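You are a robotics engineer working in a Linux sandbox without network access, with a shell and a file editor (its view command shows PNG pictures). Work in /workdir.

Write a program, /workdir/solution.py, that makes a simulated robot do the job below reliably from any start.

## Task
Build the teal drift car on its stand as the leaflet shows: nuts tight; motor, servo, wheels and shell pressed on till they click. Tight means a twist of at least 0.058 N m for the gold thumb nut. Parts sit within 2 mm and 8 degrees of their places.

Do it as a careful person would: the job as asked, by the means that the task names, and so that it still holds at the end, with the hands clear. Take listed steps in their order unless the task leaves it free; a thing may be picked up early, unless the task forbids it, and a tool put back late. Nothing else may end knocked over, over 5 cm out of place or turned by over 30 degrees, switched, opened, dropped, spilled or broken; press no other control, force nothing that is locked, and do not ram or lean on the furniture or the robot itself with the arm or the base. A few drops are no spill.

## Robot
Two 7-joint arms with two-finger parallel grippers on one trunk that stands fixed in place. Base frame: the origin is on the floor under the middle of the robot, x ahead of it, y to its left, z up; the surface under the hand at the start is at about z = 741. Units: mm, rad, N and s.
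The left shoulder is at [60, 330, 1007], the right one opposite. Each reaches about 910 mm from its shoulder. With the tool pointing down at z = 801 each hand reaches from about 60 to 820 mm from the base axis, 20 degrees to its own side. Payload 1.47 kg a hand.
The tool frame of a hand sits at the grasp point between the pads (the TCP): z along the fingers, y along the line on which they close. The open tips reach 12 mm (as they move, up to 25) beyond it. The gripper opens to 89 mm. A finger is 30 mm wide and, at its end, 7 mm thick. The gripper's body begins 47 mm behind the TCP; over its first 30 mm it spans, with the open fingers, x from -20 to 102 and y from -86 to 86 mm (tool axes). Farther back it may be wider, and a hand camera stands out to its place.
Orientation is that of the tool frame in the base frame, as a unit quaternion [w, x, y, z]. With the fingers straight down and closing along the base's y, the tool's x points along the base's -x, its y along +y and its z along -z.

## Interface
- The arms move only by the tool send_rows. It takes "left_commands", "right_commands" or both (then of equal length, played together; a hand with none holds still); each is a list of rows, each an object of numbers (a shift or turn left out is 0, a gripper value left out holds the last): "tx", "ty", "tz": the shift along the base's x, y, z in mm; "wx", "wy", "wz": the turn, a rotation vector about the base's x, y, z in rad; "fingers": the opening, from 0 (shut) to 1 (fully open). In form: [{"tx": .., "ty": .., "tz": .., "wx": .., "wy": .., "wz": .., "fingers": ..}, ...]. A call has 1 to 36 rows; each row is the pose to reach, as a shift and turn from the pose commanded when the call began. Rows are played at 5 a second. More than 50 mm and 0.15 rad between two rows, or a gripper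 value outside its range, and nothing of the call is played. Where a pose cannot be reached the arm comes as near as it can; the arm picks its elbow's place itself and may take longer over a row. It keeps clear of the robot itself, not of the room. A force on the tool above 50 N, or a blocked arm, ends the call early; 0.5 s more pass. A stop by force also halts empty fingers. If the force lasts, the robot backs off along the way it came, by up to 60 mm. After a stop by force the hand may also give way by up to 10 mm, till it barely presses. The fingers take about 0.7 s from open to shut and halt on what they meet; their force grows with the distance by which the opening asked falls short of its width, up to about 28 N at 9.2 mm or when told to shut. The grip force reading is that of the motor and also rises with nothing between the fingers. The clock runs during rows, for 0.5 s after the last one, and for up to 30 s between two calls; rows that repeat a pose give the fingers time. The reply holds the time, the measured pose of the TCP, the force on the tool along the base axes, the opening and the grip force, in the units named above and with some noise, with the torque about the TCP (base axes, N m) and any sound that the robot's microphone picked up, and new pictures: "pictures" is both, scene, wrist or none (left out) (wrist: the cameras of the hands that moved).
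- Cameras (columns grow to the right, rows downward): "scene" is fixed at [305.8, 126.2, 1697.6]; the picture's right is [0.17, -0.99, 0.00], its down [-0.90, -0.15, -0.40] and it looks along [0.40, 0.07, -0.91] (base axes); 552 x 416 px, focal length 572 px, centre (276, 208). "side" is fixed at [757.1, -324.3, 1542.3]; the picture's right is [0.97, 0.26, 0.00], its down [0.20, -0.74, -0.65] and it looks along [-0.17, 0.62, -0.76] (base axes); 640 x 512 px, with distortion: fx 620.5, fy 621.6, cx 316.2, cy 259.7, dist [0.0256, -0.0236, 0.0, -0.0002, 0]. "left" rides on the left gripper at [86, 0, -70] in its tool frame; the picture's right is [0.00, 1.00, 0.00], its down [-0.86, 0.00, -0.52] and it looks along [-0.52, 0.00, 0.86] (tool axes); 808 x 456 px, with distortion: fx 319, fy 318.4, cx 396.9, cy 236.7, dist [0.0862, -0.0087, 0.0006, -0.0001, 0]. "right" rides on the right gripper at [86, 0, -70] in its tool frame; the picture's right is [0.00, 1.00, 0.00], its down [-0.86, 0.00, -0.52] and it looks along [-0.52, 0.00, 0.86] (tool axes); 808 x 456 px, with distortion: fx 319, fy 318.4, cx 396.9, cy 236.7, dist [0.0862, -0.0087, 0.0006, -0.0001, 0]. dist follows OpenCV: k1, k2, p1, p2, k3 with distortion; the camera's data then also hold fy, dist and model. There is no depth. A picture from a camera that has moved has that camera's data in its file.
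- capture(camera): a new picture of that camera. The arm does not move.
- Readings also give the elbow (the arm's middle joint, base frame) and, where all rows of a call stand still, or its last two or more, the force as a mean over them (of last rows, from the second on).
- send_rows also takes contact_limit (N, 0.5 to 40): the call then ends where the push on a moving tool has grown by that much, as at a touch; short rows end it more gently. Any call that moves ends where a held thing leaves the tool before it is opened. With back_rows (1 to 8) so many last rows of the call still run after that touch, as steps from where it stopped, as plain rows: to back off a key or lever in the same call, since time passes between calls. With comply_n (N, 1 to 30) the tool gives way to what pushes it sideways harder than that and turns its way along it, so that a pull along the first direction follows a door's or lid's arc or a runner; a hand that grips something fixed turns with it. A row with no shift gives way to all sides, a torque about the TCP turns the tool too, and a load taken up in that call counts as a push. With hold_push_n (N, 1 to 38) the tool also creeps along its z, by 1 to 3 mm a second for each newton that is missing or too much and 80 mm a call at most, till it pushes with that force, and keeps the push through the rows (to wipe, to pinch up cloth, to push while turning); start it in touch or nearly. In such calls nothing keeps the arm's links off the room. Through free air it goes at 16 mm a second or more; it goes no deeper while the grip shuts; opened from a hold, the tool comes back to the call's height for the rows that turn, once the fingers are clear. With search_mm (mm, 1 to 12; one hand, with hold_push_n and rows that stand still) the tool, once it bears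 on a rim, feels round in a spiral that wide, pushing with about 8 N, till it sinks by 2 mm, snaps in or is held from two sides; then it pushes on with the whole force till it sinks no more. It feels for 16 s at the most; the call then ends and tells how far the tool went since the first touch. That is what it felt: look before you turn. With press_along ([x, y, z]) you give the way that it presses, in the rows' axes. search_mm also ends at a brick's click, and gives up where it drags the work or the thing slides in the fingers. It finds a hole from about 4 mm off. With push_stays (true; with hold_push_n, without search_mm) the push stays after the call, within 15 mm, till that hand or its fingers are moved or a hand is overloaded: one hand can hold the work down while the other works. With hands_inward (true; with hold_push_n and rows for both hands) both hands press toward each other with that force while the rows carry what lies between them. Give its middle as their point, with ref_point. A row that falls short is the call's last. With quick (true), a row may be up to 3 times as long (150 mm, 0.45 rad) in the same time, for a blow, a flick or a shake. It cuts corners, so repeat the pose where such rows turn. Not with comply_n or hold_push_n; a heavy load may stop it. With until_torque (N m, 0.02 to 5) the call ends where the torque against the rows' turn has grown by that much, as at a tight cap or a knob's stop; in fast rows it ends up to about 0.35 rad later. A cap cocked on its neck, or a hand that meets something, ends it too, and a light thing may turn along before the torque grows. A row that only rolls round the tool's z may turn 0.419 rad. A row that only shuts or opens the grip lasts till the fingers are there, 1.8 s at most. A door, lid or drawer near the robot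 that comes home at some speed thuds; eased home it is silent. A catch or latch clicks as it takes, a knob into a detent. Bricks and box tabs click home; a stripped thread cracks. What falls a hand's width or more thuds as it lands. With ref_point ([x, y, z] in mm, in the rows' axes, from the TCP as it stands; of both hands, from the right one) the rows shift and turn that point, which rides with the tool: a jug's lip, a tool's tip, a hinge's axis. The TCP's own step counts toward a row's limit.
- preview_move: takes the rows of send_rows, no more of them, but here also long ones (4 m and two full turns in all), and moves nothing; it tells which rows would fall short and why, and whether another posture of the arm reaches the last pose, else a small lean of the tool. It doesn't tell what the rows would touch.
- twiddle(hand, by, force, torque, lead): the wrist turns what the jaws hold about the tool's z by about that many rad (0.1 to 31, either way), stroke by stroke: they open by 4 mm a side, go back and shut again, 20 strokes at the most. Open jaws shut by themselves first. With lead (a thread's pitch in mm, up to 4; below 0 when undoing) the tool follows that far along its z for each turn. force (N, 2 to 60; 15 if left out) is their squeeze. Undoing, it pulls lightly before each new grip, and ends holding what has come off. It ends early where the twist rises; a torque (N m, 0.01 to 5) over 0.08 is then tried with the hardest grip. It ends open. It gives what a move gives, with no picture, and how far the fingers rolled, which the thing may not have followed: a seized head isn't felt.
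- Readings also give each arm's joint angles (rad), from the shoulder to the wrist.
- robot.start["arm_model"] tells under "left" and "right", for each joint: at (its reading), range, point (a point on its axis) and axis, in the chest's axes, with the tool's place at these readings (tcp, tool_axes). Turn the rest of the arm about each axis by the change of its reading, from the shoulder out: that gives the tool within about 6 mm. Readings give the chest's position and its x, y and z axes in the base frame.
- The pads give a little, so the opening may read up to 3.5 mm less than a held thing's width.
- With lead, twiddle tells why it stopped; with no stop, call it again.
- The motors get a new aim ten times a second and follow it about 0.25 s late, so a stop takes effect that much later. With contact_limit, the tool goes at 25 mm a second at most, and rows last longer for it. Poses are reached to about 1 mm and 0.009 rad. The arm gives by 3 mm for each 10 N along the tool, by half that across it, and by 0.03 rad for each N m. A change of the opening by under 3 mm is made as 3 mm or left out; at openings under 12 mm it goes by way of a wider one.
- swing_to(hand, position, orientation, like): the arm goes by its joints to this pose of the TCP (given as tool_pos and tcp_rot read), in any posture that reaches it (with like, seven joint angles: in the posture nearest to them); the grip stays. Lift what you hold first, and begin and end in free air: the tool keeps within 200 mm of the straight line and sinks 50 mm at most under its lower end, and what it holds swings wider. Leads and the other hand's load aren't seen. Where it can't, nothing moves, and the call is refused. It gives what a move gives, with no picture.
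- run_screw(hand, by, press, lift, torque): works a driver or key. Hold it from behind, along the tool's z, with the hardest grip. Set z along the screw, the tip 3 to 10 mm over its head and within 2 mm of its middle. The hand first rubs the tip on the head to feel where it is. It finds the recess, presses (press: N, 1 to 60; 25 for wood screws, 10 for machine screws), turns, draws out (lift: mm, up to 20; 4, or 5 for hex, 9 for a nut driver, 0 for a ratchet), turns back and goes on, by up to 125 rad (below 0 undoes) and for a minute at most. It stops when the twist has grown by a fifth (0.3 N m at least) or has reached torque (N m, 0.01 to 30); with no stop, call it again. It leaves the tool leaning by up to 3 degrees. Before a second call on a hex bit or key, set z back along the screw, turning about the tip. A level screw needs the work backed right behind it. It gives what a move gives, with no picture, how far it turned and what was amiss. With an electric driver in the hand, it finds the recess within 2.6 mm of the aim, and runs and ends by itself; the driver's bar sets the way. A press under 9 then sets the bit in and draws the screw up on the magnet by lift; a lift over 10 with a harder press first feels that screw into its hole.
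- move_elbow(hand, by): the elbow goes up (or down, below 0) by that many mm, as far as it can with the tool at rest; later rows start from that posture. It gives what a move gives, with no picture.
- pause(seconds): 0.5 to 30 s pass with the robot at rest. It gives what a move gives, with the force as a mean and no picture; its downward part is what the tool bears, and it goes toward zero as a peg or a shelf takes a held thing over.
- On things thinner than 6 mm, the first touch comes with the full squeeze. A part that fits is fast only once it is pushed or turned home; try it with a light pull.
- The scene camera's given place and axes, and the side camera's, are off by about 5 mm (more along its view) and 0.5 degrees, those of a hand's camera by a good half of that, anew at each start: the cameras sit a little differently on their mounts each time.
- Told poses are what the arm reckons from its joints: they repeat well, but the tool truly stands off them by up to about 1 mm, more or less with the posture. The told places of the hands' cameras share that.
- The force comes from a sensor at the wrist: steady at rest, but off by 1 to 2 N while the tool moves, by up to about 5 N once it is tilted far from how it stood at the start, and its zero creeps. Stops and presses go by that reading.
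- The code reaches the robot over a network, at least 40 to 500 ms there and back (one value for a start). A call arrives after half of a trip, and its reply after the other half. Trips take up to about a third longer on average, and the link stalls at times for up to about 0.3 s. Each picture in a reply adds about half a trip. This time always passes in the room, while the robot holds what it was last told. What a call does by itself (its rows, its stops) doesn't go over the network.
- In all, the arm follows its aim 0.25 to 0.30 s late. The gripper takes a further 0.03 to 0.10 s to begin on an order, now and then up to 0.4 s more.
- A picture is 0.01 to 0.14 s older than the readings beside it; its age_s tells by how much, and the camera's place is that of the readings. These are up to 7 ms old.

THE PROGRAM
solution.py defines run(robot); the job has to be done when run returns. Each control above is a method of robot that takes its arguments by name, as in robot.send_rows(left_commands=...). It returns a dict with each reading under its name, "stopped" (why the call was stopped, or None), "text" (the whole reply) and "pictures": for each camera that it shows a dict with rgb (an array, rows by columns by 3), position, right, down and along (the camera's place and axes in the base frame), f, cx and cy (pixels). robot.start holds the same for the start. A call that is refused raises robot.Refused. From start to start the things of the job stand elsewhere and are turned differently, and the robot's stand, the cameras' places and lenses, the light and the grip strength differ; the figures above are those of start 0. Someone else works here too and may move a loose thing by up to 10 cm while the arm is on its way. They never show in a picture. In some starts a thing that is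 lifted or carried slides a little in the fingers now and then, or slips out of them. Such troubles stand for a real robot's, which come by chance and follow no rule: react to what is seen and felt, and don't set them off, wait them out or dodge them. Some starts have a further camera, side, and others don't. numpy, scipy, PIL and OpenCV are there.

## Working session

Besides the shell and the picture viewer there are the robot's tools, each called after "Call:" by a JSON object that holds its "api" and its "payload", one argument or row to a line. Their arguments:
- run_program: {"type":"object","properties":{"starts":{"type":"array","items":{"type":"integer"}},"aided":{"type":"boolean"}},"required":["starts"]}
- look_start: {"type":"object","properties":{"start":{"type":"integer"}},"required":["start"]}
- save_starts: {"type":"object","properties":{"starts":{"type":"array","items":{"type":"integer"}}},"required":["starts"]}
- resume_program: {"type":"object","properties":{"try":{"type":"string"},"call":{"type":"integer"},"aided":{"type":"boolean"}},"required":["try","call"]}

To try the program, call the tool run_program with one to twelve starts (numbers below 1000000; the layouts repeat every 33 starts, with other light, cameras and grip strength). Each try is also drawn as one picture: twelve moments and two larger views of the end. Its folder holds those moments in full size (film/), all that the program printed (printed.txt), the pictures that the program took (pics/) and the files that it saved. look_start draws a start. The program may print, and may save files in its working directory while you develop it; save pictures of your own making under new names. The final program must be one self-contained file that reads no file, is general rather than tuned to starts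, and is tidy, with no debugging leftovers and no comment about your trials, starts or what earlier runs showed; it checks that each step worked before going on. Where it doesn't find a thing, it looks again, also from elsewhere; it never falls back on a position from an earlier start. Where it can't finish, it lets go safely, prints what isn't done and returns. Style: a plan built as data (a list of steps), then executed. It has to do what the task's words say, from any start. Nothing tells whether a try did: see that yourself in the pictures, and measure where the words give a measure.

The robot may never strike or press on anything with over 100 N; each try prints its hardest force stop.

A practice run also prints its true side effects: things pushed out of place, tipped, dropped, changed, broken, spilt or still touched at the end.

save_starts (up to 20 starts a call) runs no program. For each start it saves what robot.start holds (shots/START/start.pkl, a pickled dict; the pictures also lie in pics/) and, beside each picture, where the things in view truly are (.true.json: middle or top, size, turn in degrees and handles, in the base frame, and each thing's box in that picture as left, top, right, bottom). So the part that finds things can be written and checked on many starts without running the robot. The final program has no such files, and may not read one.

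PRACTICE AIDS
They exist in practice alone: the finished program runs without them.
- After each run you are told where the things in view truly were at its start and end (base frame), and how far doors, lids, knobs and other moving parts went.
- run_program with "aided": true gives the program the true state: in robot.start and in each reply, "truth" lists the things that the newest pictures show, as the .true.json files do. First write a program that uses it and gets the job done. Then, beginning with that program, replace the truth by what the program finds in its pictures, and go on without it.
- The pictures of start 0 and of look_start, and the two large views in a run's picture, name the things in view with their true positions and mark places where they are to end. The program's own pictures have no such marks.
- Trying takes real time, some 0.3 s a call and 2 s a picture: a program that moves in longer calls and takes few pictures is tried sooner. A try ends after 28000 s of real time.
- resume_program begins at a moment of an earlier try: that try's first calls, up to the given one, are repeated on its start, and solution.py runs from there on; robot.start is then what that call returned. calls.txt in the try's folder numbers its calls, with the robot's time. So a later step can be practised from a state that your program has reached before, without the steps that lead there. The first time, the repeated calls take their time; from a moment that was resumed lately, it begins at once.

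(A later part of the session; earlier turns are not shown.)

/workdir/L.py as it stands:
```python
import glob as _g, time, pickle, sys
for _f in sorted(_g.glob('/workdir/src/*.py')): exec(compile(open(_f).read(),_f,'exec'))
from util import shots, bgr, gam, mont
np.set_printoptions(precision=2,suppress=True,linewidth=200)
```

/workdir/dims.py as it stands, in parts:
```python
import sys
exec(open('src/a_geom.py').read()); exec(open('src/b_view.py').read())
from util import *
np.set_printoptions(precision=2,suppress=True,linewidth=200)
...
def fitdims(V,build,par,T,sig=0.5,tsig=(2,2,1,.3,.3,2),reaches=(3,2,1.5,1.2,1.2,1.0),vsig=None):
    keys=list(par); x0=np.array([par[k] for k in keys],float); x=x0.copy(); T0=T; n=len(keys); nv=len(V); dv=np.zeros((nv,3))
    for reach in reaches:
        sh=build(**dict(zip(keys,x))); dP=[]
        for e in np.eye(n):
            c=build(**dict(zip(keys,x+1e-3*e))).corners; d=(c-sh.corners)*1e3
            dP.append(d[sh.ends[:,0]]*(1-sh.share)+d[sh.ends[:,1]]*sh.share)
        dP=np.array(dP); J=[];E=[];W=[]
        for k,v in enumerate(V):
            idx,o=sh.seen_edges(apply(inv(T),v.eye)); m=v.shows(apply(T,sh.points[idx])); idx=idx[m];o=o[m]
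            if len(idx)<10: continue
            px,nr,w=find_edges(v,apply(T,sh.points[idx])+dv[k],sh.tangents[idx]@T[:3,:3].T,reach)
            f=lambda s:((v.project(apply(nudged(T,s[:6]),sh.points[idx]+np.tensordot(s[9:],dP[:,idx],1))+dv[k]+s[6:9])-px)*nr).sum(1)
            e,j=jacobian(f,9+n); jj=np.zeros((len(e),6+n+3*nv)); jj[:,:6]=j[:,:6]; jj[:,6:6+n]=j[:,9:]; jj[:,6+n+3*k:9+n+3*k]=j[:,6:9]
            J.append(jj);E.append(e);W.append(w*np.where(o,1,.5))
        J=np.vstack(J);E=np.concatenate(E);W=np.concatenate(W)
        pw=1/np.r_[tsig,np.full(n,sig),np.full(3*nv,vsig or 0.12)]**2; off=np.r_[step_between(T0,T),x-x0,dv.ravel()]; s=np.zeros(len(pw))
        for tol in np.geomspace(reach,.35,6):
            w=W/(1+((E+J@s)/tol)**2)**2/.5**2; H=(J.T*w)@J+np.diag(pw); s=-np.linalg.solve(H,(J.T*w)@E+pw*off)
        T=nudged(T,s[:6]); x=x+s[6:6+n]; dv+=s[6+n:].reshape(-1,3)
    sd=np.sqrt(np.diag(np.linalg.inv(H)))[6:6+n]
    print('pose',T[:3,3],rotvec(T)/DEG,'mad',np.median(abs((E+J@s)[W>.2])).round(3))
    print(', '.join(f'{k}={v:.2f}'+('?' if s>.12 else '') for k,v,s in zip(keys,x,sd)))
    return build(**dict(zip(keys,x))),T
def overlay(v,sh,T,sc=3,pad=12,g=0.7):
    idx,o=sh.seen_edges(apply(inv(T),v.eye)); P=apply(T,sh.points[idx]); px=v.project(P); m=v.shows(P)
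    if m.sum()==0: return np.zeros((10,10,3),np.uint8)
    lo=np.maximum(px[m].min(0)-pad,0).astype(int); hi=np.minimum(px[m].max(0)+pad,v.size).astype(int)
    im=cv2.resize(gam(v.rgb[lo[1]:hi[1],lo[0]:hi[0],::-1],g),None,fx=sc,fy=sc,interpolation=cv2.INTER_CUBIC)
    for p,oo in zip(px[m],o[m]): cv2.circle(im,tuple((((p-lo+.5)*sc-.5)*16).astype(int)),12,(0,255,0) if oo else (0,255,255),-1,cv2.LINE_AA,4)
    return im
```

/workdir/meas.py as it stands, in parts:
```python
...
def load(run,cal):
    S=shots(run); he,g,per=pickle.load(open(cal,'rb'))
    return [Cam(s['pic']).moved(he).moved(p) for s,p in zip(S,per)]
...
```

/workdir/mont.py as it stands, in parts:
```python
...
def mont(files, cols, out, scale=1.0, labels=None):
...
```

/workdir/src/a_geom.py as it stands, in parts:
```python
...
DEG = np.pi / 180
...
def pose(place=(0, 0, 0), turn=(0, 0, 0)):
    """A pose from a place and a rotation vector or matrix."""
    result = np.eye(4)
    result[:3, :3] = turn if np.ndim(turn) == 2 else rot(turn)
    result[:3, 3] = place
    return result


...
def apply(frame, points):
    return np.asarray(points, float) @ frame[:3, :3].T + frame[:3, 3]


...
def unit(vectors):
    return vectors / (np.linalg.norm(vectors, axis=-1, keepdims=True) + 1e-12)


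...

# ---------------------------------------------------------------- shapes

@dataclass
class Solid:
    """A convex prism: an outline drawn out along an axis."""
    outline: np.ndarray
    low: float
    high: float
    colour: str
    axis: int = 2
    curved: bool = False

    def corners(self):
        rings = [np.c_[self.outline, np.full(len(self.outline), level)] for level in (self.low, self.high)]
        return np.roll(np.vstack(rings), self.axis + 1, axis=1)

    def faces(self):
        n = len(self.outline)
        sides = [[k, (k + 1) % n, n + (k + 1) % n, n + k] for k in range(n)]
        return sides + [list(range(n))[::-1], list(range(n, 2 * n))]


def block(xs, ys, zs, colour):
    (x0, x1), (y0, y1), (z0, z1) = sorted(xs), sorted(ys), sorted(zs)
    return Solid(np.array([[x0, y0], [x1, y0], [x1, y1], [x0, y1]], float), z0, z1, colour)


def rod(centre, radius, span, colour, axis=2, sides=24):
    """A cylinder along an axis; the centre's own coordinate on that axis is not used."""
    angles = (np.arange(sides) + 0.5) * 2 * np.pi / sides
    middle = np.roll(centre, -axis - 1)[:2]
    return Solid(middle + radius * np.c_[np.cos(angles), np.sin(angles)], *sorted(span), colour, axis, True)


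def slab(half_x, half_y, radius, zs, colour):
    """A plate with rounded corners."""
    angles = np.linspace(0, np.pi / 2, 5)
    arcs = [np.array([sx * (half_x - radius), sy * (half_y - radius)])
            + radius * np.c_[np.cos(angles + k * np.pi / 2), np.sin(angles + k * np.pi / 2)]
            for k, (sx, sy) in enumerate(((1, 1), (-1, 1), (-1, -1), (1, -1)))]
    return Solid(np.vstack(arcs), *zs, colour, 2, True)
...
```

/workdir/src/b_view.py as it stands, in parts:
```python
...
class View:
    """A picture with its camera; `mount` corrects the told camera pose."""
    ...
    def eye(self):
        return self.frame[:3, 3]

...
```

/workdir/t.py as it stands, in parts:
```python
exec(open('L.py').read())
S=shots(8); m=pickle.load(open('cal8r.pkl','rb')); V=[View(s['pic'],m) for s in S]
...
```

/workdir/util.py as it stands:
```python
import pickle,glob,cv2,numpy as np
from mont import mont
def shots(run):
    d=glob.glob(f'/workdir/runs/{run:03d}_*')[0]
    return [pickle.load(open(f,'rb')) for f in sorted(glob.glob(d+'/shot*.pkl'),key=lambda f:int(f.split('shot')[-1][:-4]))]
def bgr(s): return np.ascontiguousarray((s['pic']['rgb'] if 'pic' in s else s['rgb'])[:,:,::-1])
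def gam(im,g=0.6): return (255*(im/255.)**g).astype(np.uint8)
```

View /workdir/v/m.png

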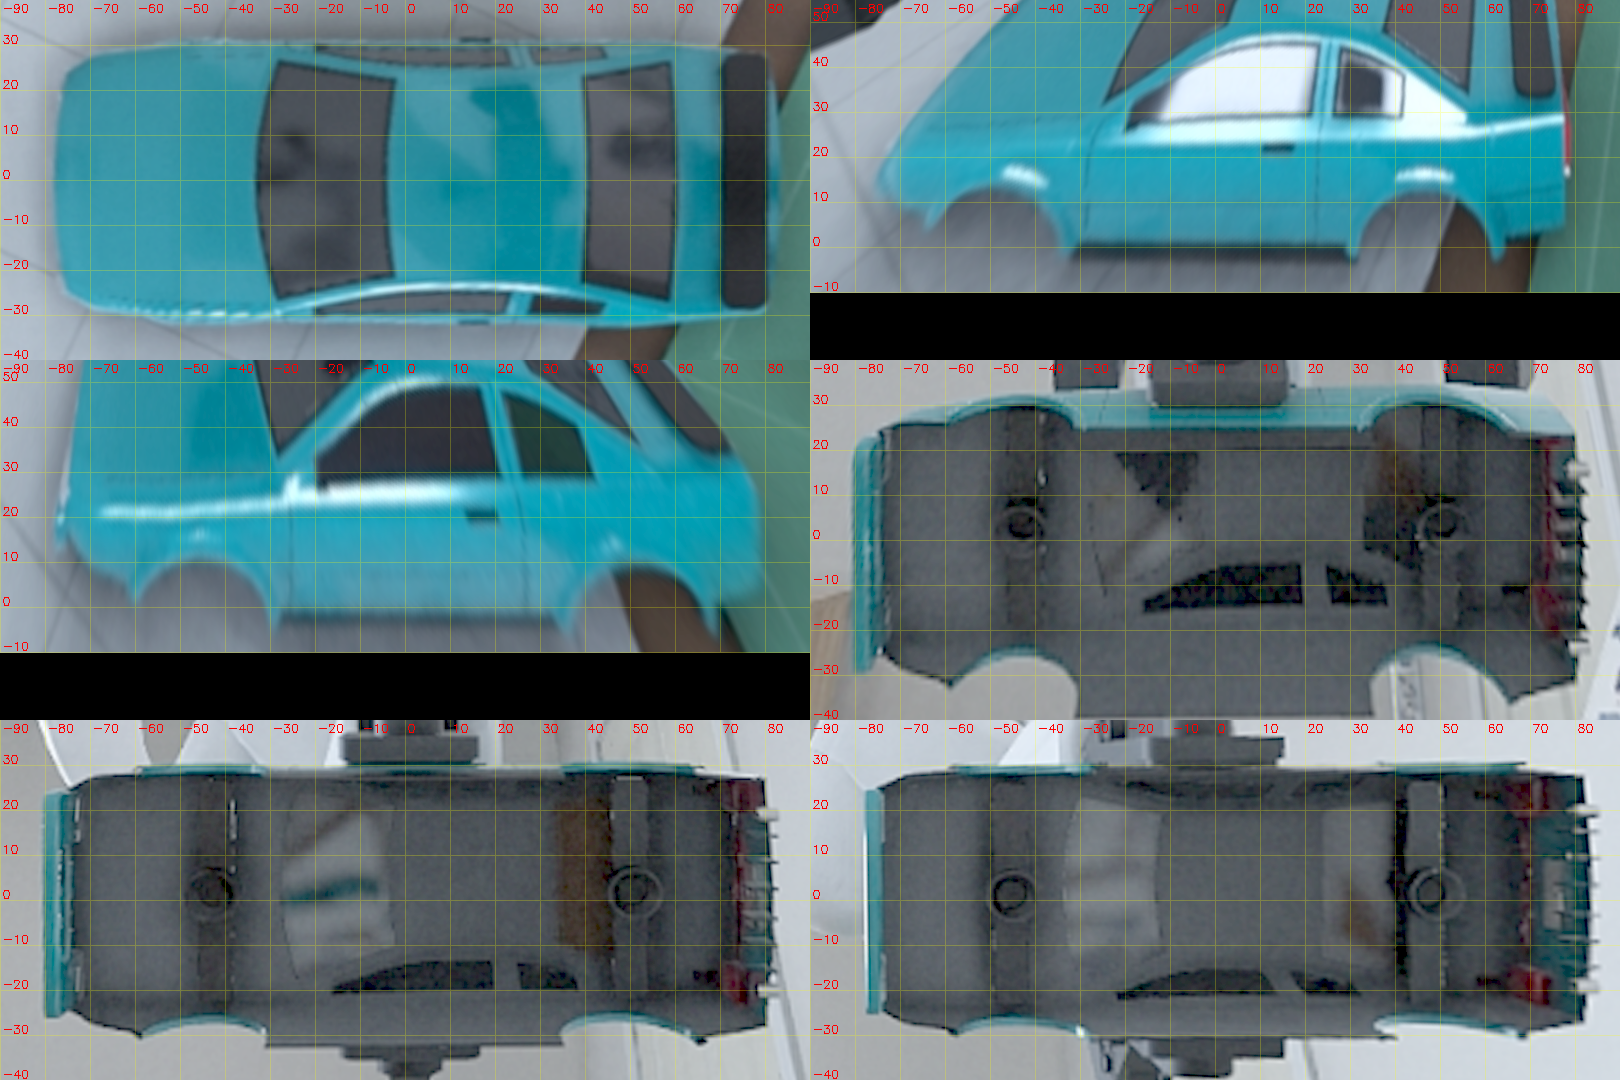

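```bash
cd /workdir; python3 - <<'E'
s=open('src/a_geom.py').read()
a=s.index('# ---------------------------------------------------------------- shapes')
s=s[:a]+'''# ---------------------------------------------------------------- shapes

@dataclass
class Solid:
    """A convex prism given by its two end faces, corner by corner. A curved one shows no edges between them."""
    ends: np.ndarray
    colour: str
    curved: bool = False

    def at(self, frame):
        return Solid(apply(frame, self.ends), self.colour, self.curved)

    def planes(self):
        """Outward normals and offsets of the side faces, then of the two end faces."""
        first, second = self.ends
        normals = np.vstack([np.cross(np.roll(first, -1, 0) - first, second - first),
                             [np.cross(end - end.mean(0), np.roll(end, -1, 0) - end).sum(0) for end in self.ends]])
        anchors = np.vstack([first, self.ends[:, 0]])
        normals = unit(normals * np.sign(((anchors - self.ends.mean((0, 1))) * normals).sum(1))[:, None])
        return normals, (normals * anchors).sum(1)


@dataclass
class Patch:
    """A coloured area on a surface, such as a hole or a window: its outline and the way that it faces."""
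    outline: np.ndarray
    normal: np.ndarray
    colour: str

    def at(self, frame):
        return Patch(apply(frame, self.outline), frame[:3, :3] @ self.normal, self.colour)


def prism(outline, span, colour, axis=2, curved=False):
    """An outline drawn out along an axis; the outline is in the two axes that follow that one."""
    ends = [np.c_[outline, np.full(len(outline), level)] for level in span]
    return Solid(np.roll(np.array(ends, float), axis + 1, axis=2), colour, curved)


def block(xs, ys, zs, colour):
    return prism([(xs[0], ys[0]), (xs[1], ys[0]), (xs[1], ys[1]), (xs[0], ys[1])], zs, colour)


def circle(centre, radius, axis, sides):
    angles = (np.arange(sides) + 0.5) * 2 * np.pi / sides
    return np.roll(centre, -axis - 1)[:2] + radius * np.c_[np.cos(angles), np.sin(angles)]


def rod(centre, radius, span, colour, axis=2):
    """A cylinder along an axis; the centre's own coordinate on that axis is not used."""
    return prism(circle(centre, radius, axis, 24 if radius > 3.5 else 12), span, colour, axis, True)


def disc(centre, radius, normal, colour):
    """A round patch that faces along one of the axes."""
    axis = int(np.argmax(abs(normal)))
    return Patch(prism(circle(centre, radius, axis, 16), [centre[axis]], colour, axis).ends[0], normal, colour)


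def slab(half_x, half_y, radius, zs, colour):
    """A plate with rounded corners."""
    angles = np.linspace(0, np.pi / 2, 5)
    arcs = [np.array([sx * (half_x - radius), sy * (half_y - radius)])
            + radius * np.c_[np.cos(angles + k * np.pi / 2), np.sin(angles + k * np.pi / 2)]
            for k, (sx, sy) in enumerate(((1, 1), (-1, 1), (-1, -1), (1, -1)))]
    return prism(np.vstack(arcs), zs, colour, 2, True)


def both(half):
    return -half, half


class Shape:
    """Solids and patches with points sampled along their edges. `blurred` solids have no edges to go by."""

    def __init__(self, solids, patches=(), blurred=(), spacing=1.0):
        self.sharp, self.patches, self.blurred = list(solids), list(patches), list(blurred)
        self.solids = self.sharp + self.blurred
        self.planes = [solid.planes() for solid in self.solids]
        self.corners = np.vstack([solid.ends.reshape(-1, 3) for solid in self.solids])
        edges = []
        for solid, (normals, _) in zip(self.sharp, self.planes):
            first, second = solid.ends
            for k in range(len(first)):
                after = (k + 1) % len(first)
                edges += [(first[k], first[after], normals[k], normals[-2], False),
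                          (second[k], second[after], normals[k], normals[-1], False),
                          (first[k], second[k], normals[k], normals[k - 1], solid.curved)]
        for patch in self.patches:
            edges += [(start, stop, patch.normal, 0 * X, False)
                      for start, stop in zip(patch.outline, np.roll(patch.outline, -1, 0))]
        starts, stops, left, right, soft = (np.array(column) for column in zip(*edges))
        counts = np.maximum(1, np.round(np.linalg.norm(stops - starts, axis=1) / spacing)).astype(int)
        edge = np.repeat(np.arange(len(edges)), counts)
        share = np.concatenate([(np.arange(count) + 0.5) / count for count in counts])
        self.points = starts[edge] + share[:, None] * (stops - starts)[edge]
        self.tangents, self.soft = unit(stops - starts)[edge], soft[edge]
        self.normals = np.stack([left, right], 1)[edge]

    def hides(self, points, eye):
        """Which of the points lie behind or inside a solid, seen from the eye."""
        hidden = np.zeros(len(points), bool)
        rays = eye - points
        for normals, offsets in self.planes:
            rate, room = rays @ normals.T, offsets - 0.05 - points @ normals.T
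            reach = room / np.where(abs(rate) < 1e-9, 1e-9, rate)
            enter = np.where(rate < 0, reach, 0).max(1)
            hidden |= np.maximum(enter, 0) < np.where(rate >= 0, reach, 1).min(1)
        return hidden

    def seen_edges(self, eye):
        """The edge samples that show from the eye, and which of them are on an outline."""
        facing = np.einsum('nkc,nc->nk', self.normals, unit(eye - self.points)) > 0.03
        outline = facing[:, 0] ^ facing[:, 1]
        index = np.flatnonzero(outline | (facing[:, 0] & ~self.soft))
        index = index[~self.hides(self.points[index], eye)]
        return index, outline[index]
'''
open('src/a_geom.py','w').write(s)
s=open('dims.py').read()
s=s.replace("exec(open('src/a_geom.py').read()); exec(open('src/b_view.py').read())\nfrom util import *","exec(open('L.py').read())")
s=s.replace("""            c=build(**dict(zip(keys,x+1e-3*e))).corners; d=(c-sh.corners)*1e3
            dP.append(d[sh.ends[:,0]]*(1-sh.share)+d[sh.ends[:,1]]*sh.share)""","""            for eps in (1e-4,-1e-4,1e-6):
                c=build(**dict(zip(keys,x+eps*e))).points
                if c.shape==sh.points.shape: break
            dP.append((c-sh.points)/eps)""")
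open('dims.py','w').write(s)
E
cat > dim_shell.py <<'E'
from dims import *
S=shots(8); m=pickle.load(open('cal8r.pkl','rb')); V=[View(s['pic'],m) for s in S]
def arc(a,m,b,n=6):
    t=np.linspace(-1,1,n+1)[:-1,None]; a,m,b=map(np.array,(a,m,b))
    return m+t*(b-a)/2+t*t*((a+b)/2-m)
def pane(front,side,rear,nose,tail):
    F=np.array([1,-1,1]); front,side,rear=map(np.array,(front,side,rear))
    o=np.vstack([arc(front*F,(nose[0],0,nose[1]),front),arc(front,side,rear),arc(rear,(tail[0],0,tail[1]),rear*F),arc(rear*F,side*F,front*F)])
    return Patch(o,unit(np.cross(rear-front,Y)),'glass')
P=dict(ax=-27.5,ay=25.5,az=28.4,by=22.5,bz=35.5,cx=-2.7,cy=20,cz=40.5,dx=-32,dz=29.5,ex=-4,ez=42,
 fx=35.5,fy=20.8,fz=39.7,gy=23,gz=35.5,hx=55.7,hy=25,hz=31.3,ix=36.5,iz=41,jx=56.5,jz=32,wx=70,wl=4.8,ww=26.5,wz=32,wr=3,
 s0=-20.2,s0z=27.8,s1=21.3,s1z=30.1,sy=29,sty=23.6,stz=39.2,smy=24.2,smz=37.5)
def build(**p):
    g=type('P',(),p)
    pa=[pane((g.ax,g.ay,g.az),((g.ax+g.cx)/2,g.by,g.bz),(g.cx,g.cy,g.cz),(g.dx,g.dz),(g.ex,g.ez)),pane((g.fx,g.fy,g.fz),((g.fx+g.hx)/2,g.gy,g.gz),(g.hx,g.hy,g.hz),(g.ix,g.iz),(g.jx,g.jz))]
    pa.append(Patch(slab(g.wl,g.ww,g.wr,(0,g.wz),'black').ends[1]+[g.wx,0,0],Z,'black'))
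    for s in (-1,1):
        pa.append(Patch(np.vstack([arc((g.s0,s*g.sy,g.s0z+1),(0,s*g.smy,g.smz),(g.s1,s*g.sty,g.stz)),[(g.s1,s*g.sty,g.stz),(g.s1,s*g.sy,g.s1z),(g.s0,s*g.sy,g.s0z)]]),unit(np.array([0,s,.3])),'glass'))
    return Shape([],pa,[block((-75,75),(-27,27),(0,22),'teal'),block((0,33),(-18,18),(22,39),'teal')])
T=pose((669,-159,742),Z*-65*DEG); idx=(3,4,5,6,7,8,9,10)
sh,T=fitdims([V[i] for i in idx],build,P,T,sig=1.2,tsig=(.05,1.5,.05,.02,.02,2),reaches=(5,4,3,2,1.5,1.2,1.0))
def fit(im): s=520/max(im.shape[:2]); return cv2.resize(im,None,fx=s,fy=s,interpolation=cv2.INTER_AREA)
mont([fit(overlay(V[i],sh,T,3,30)) for i in idx],3,'v/m.png')
E
python3 dim_shell.py
```

```text
pose [ 668.43 -159.25  742.01] [  0.    -0.   -65.28] mad 0.1
ax=-27.70, ay=26.16, az=28.59, by=22.98, bz=35.00, cx=-2.20, cy=20.15, cz=40.79, dx=-32.38, dz=30.24, ex=-3.94, ez=42.23, fx=35.06, fy=20.94, fz=40.27, gy=23.36, gz=35.95, hx=56.14, hy=25.84, hz=31.14, ix=35.87, iz=41.69, jx=57.21, jz=32.67, wx=71.22, wl=4.96, ww=27.20, wz=32.54, wr=3.14?, s0=-24.61?, s0z=27.25?, s1=21.51, s1z=29.63?, sy=28.56, sty=23.08, stz=39.75?, smy=23.02, smz=37.88?
```

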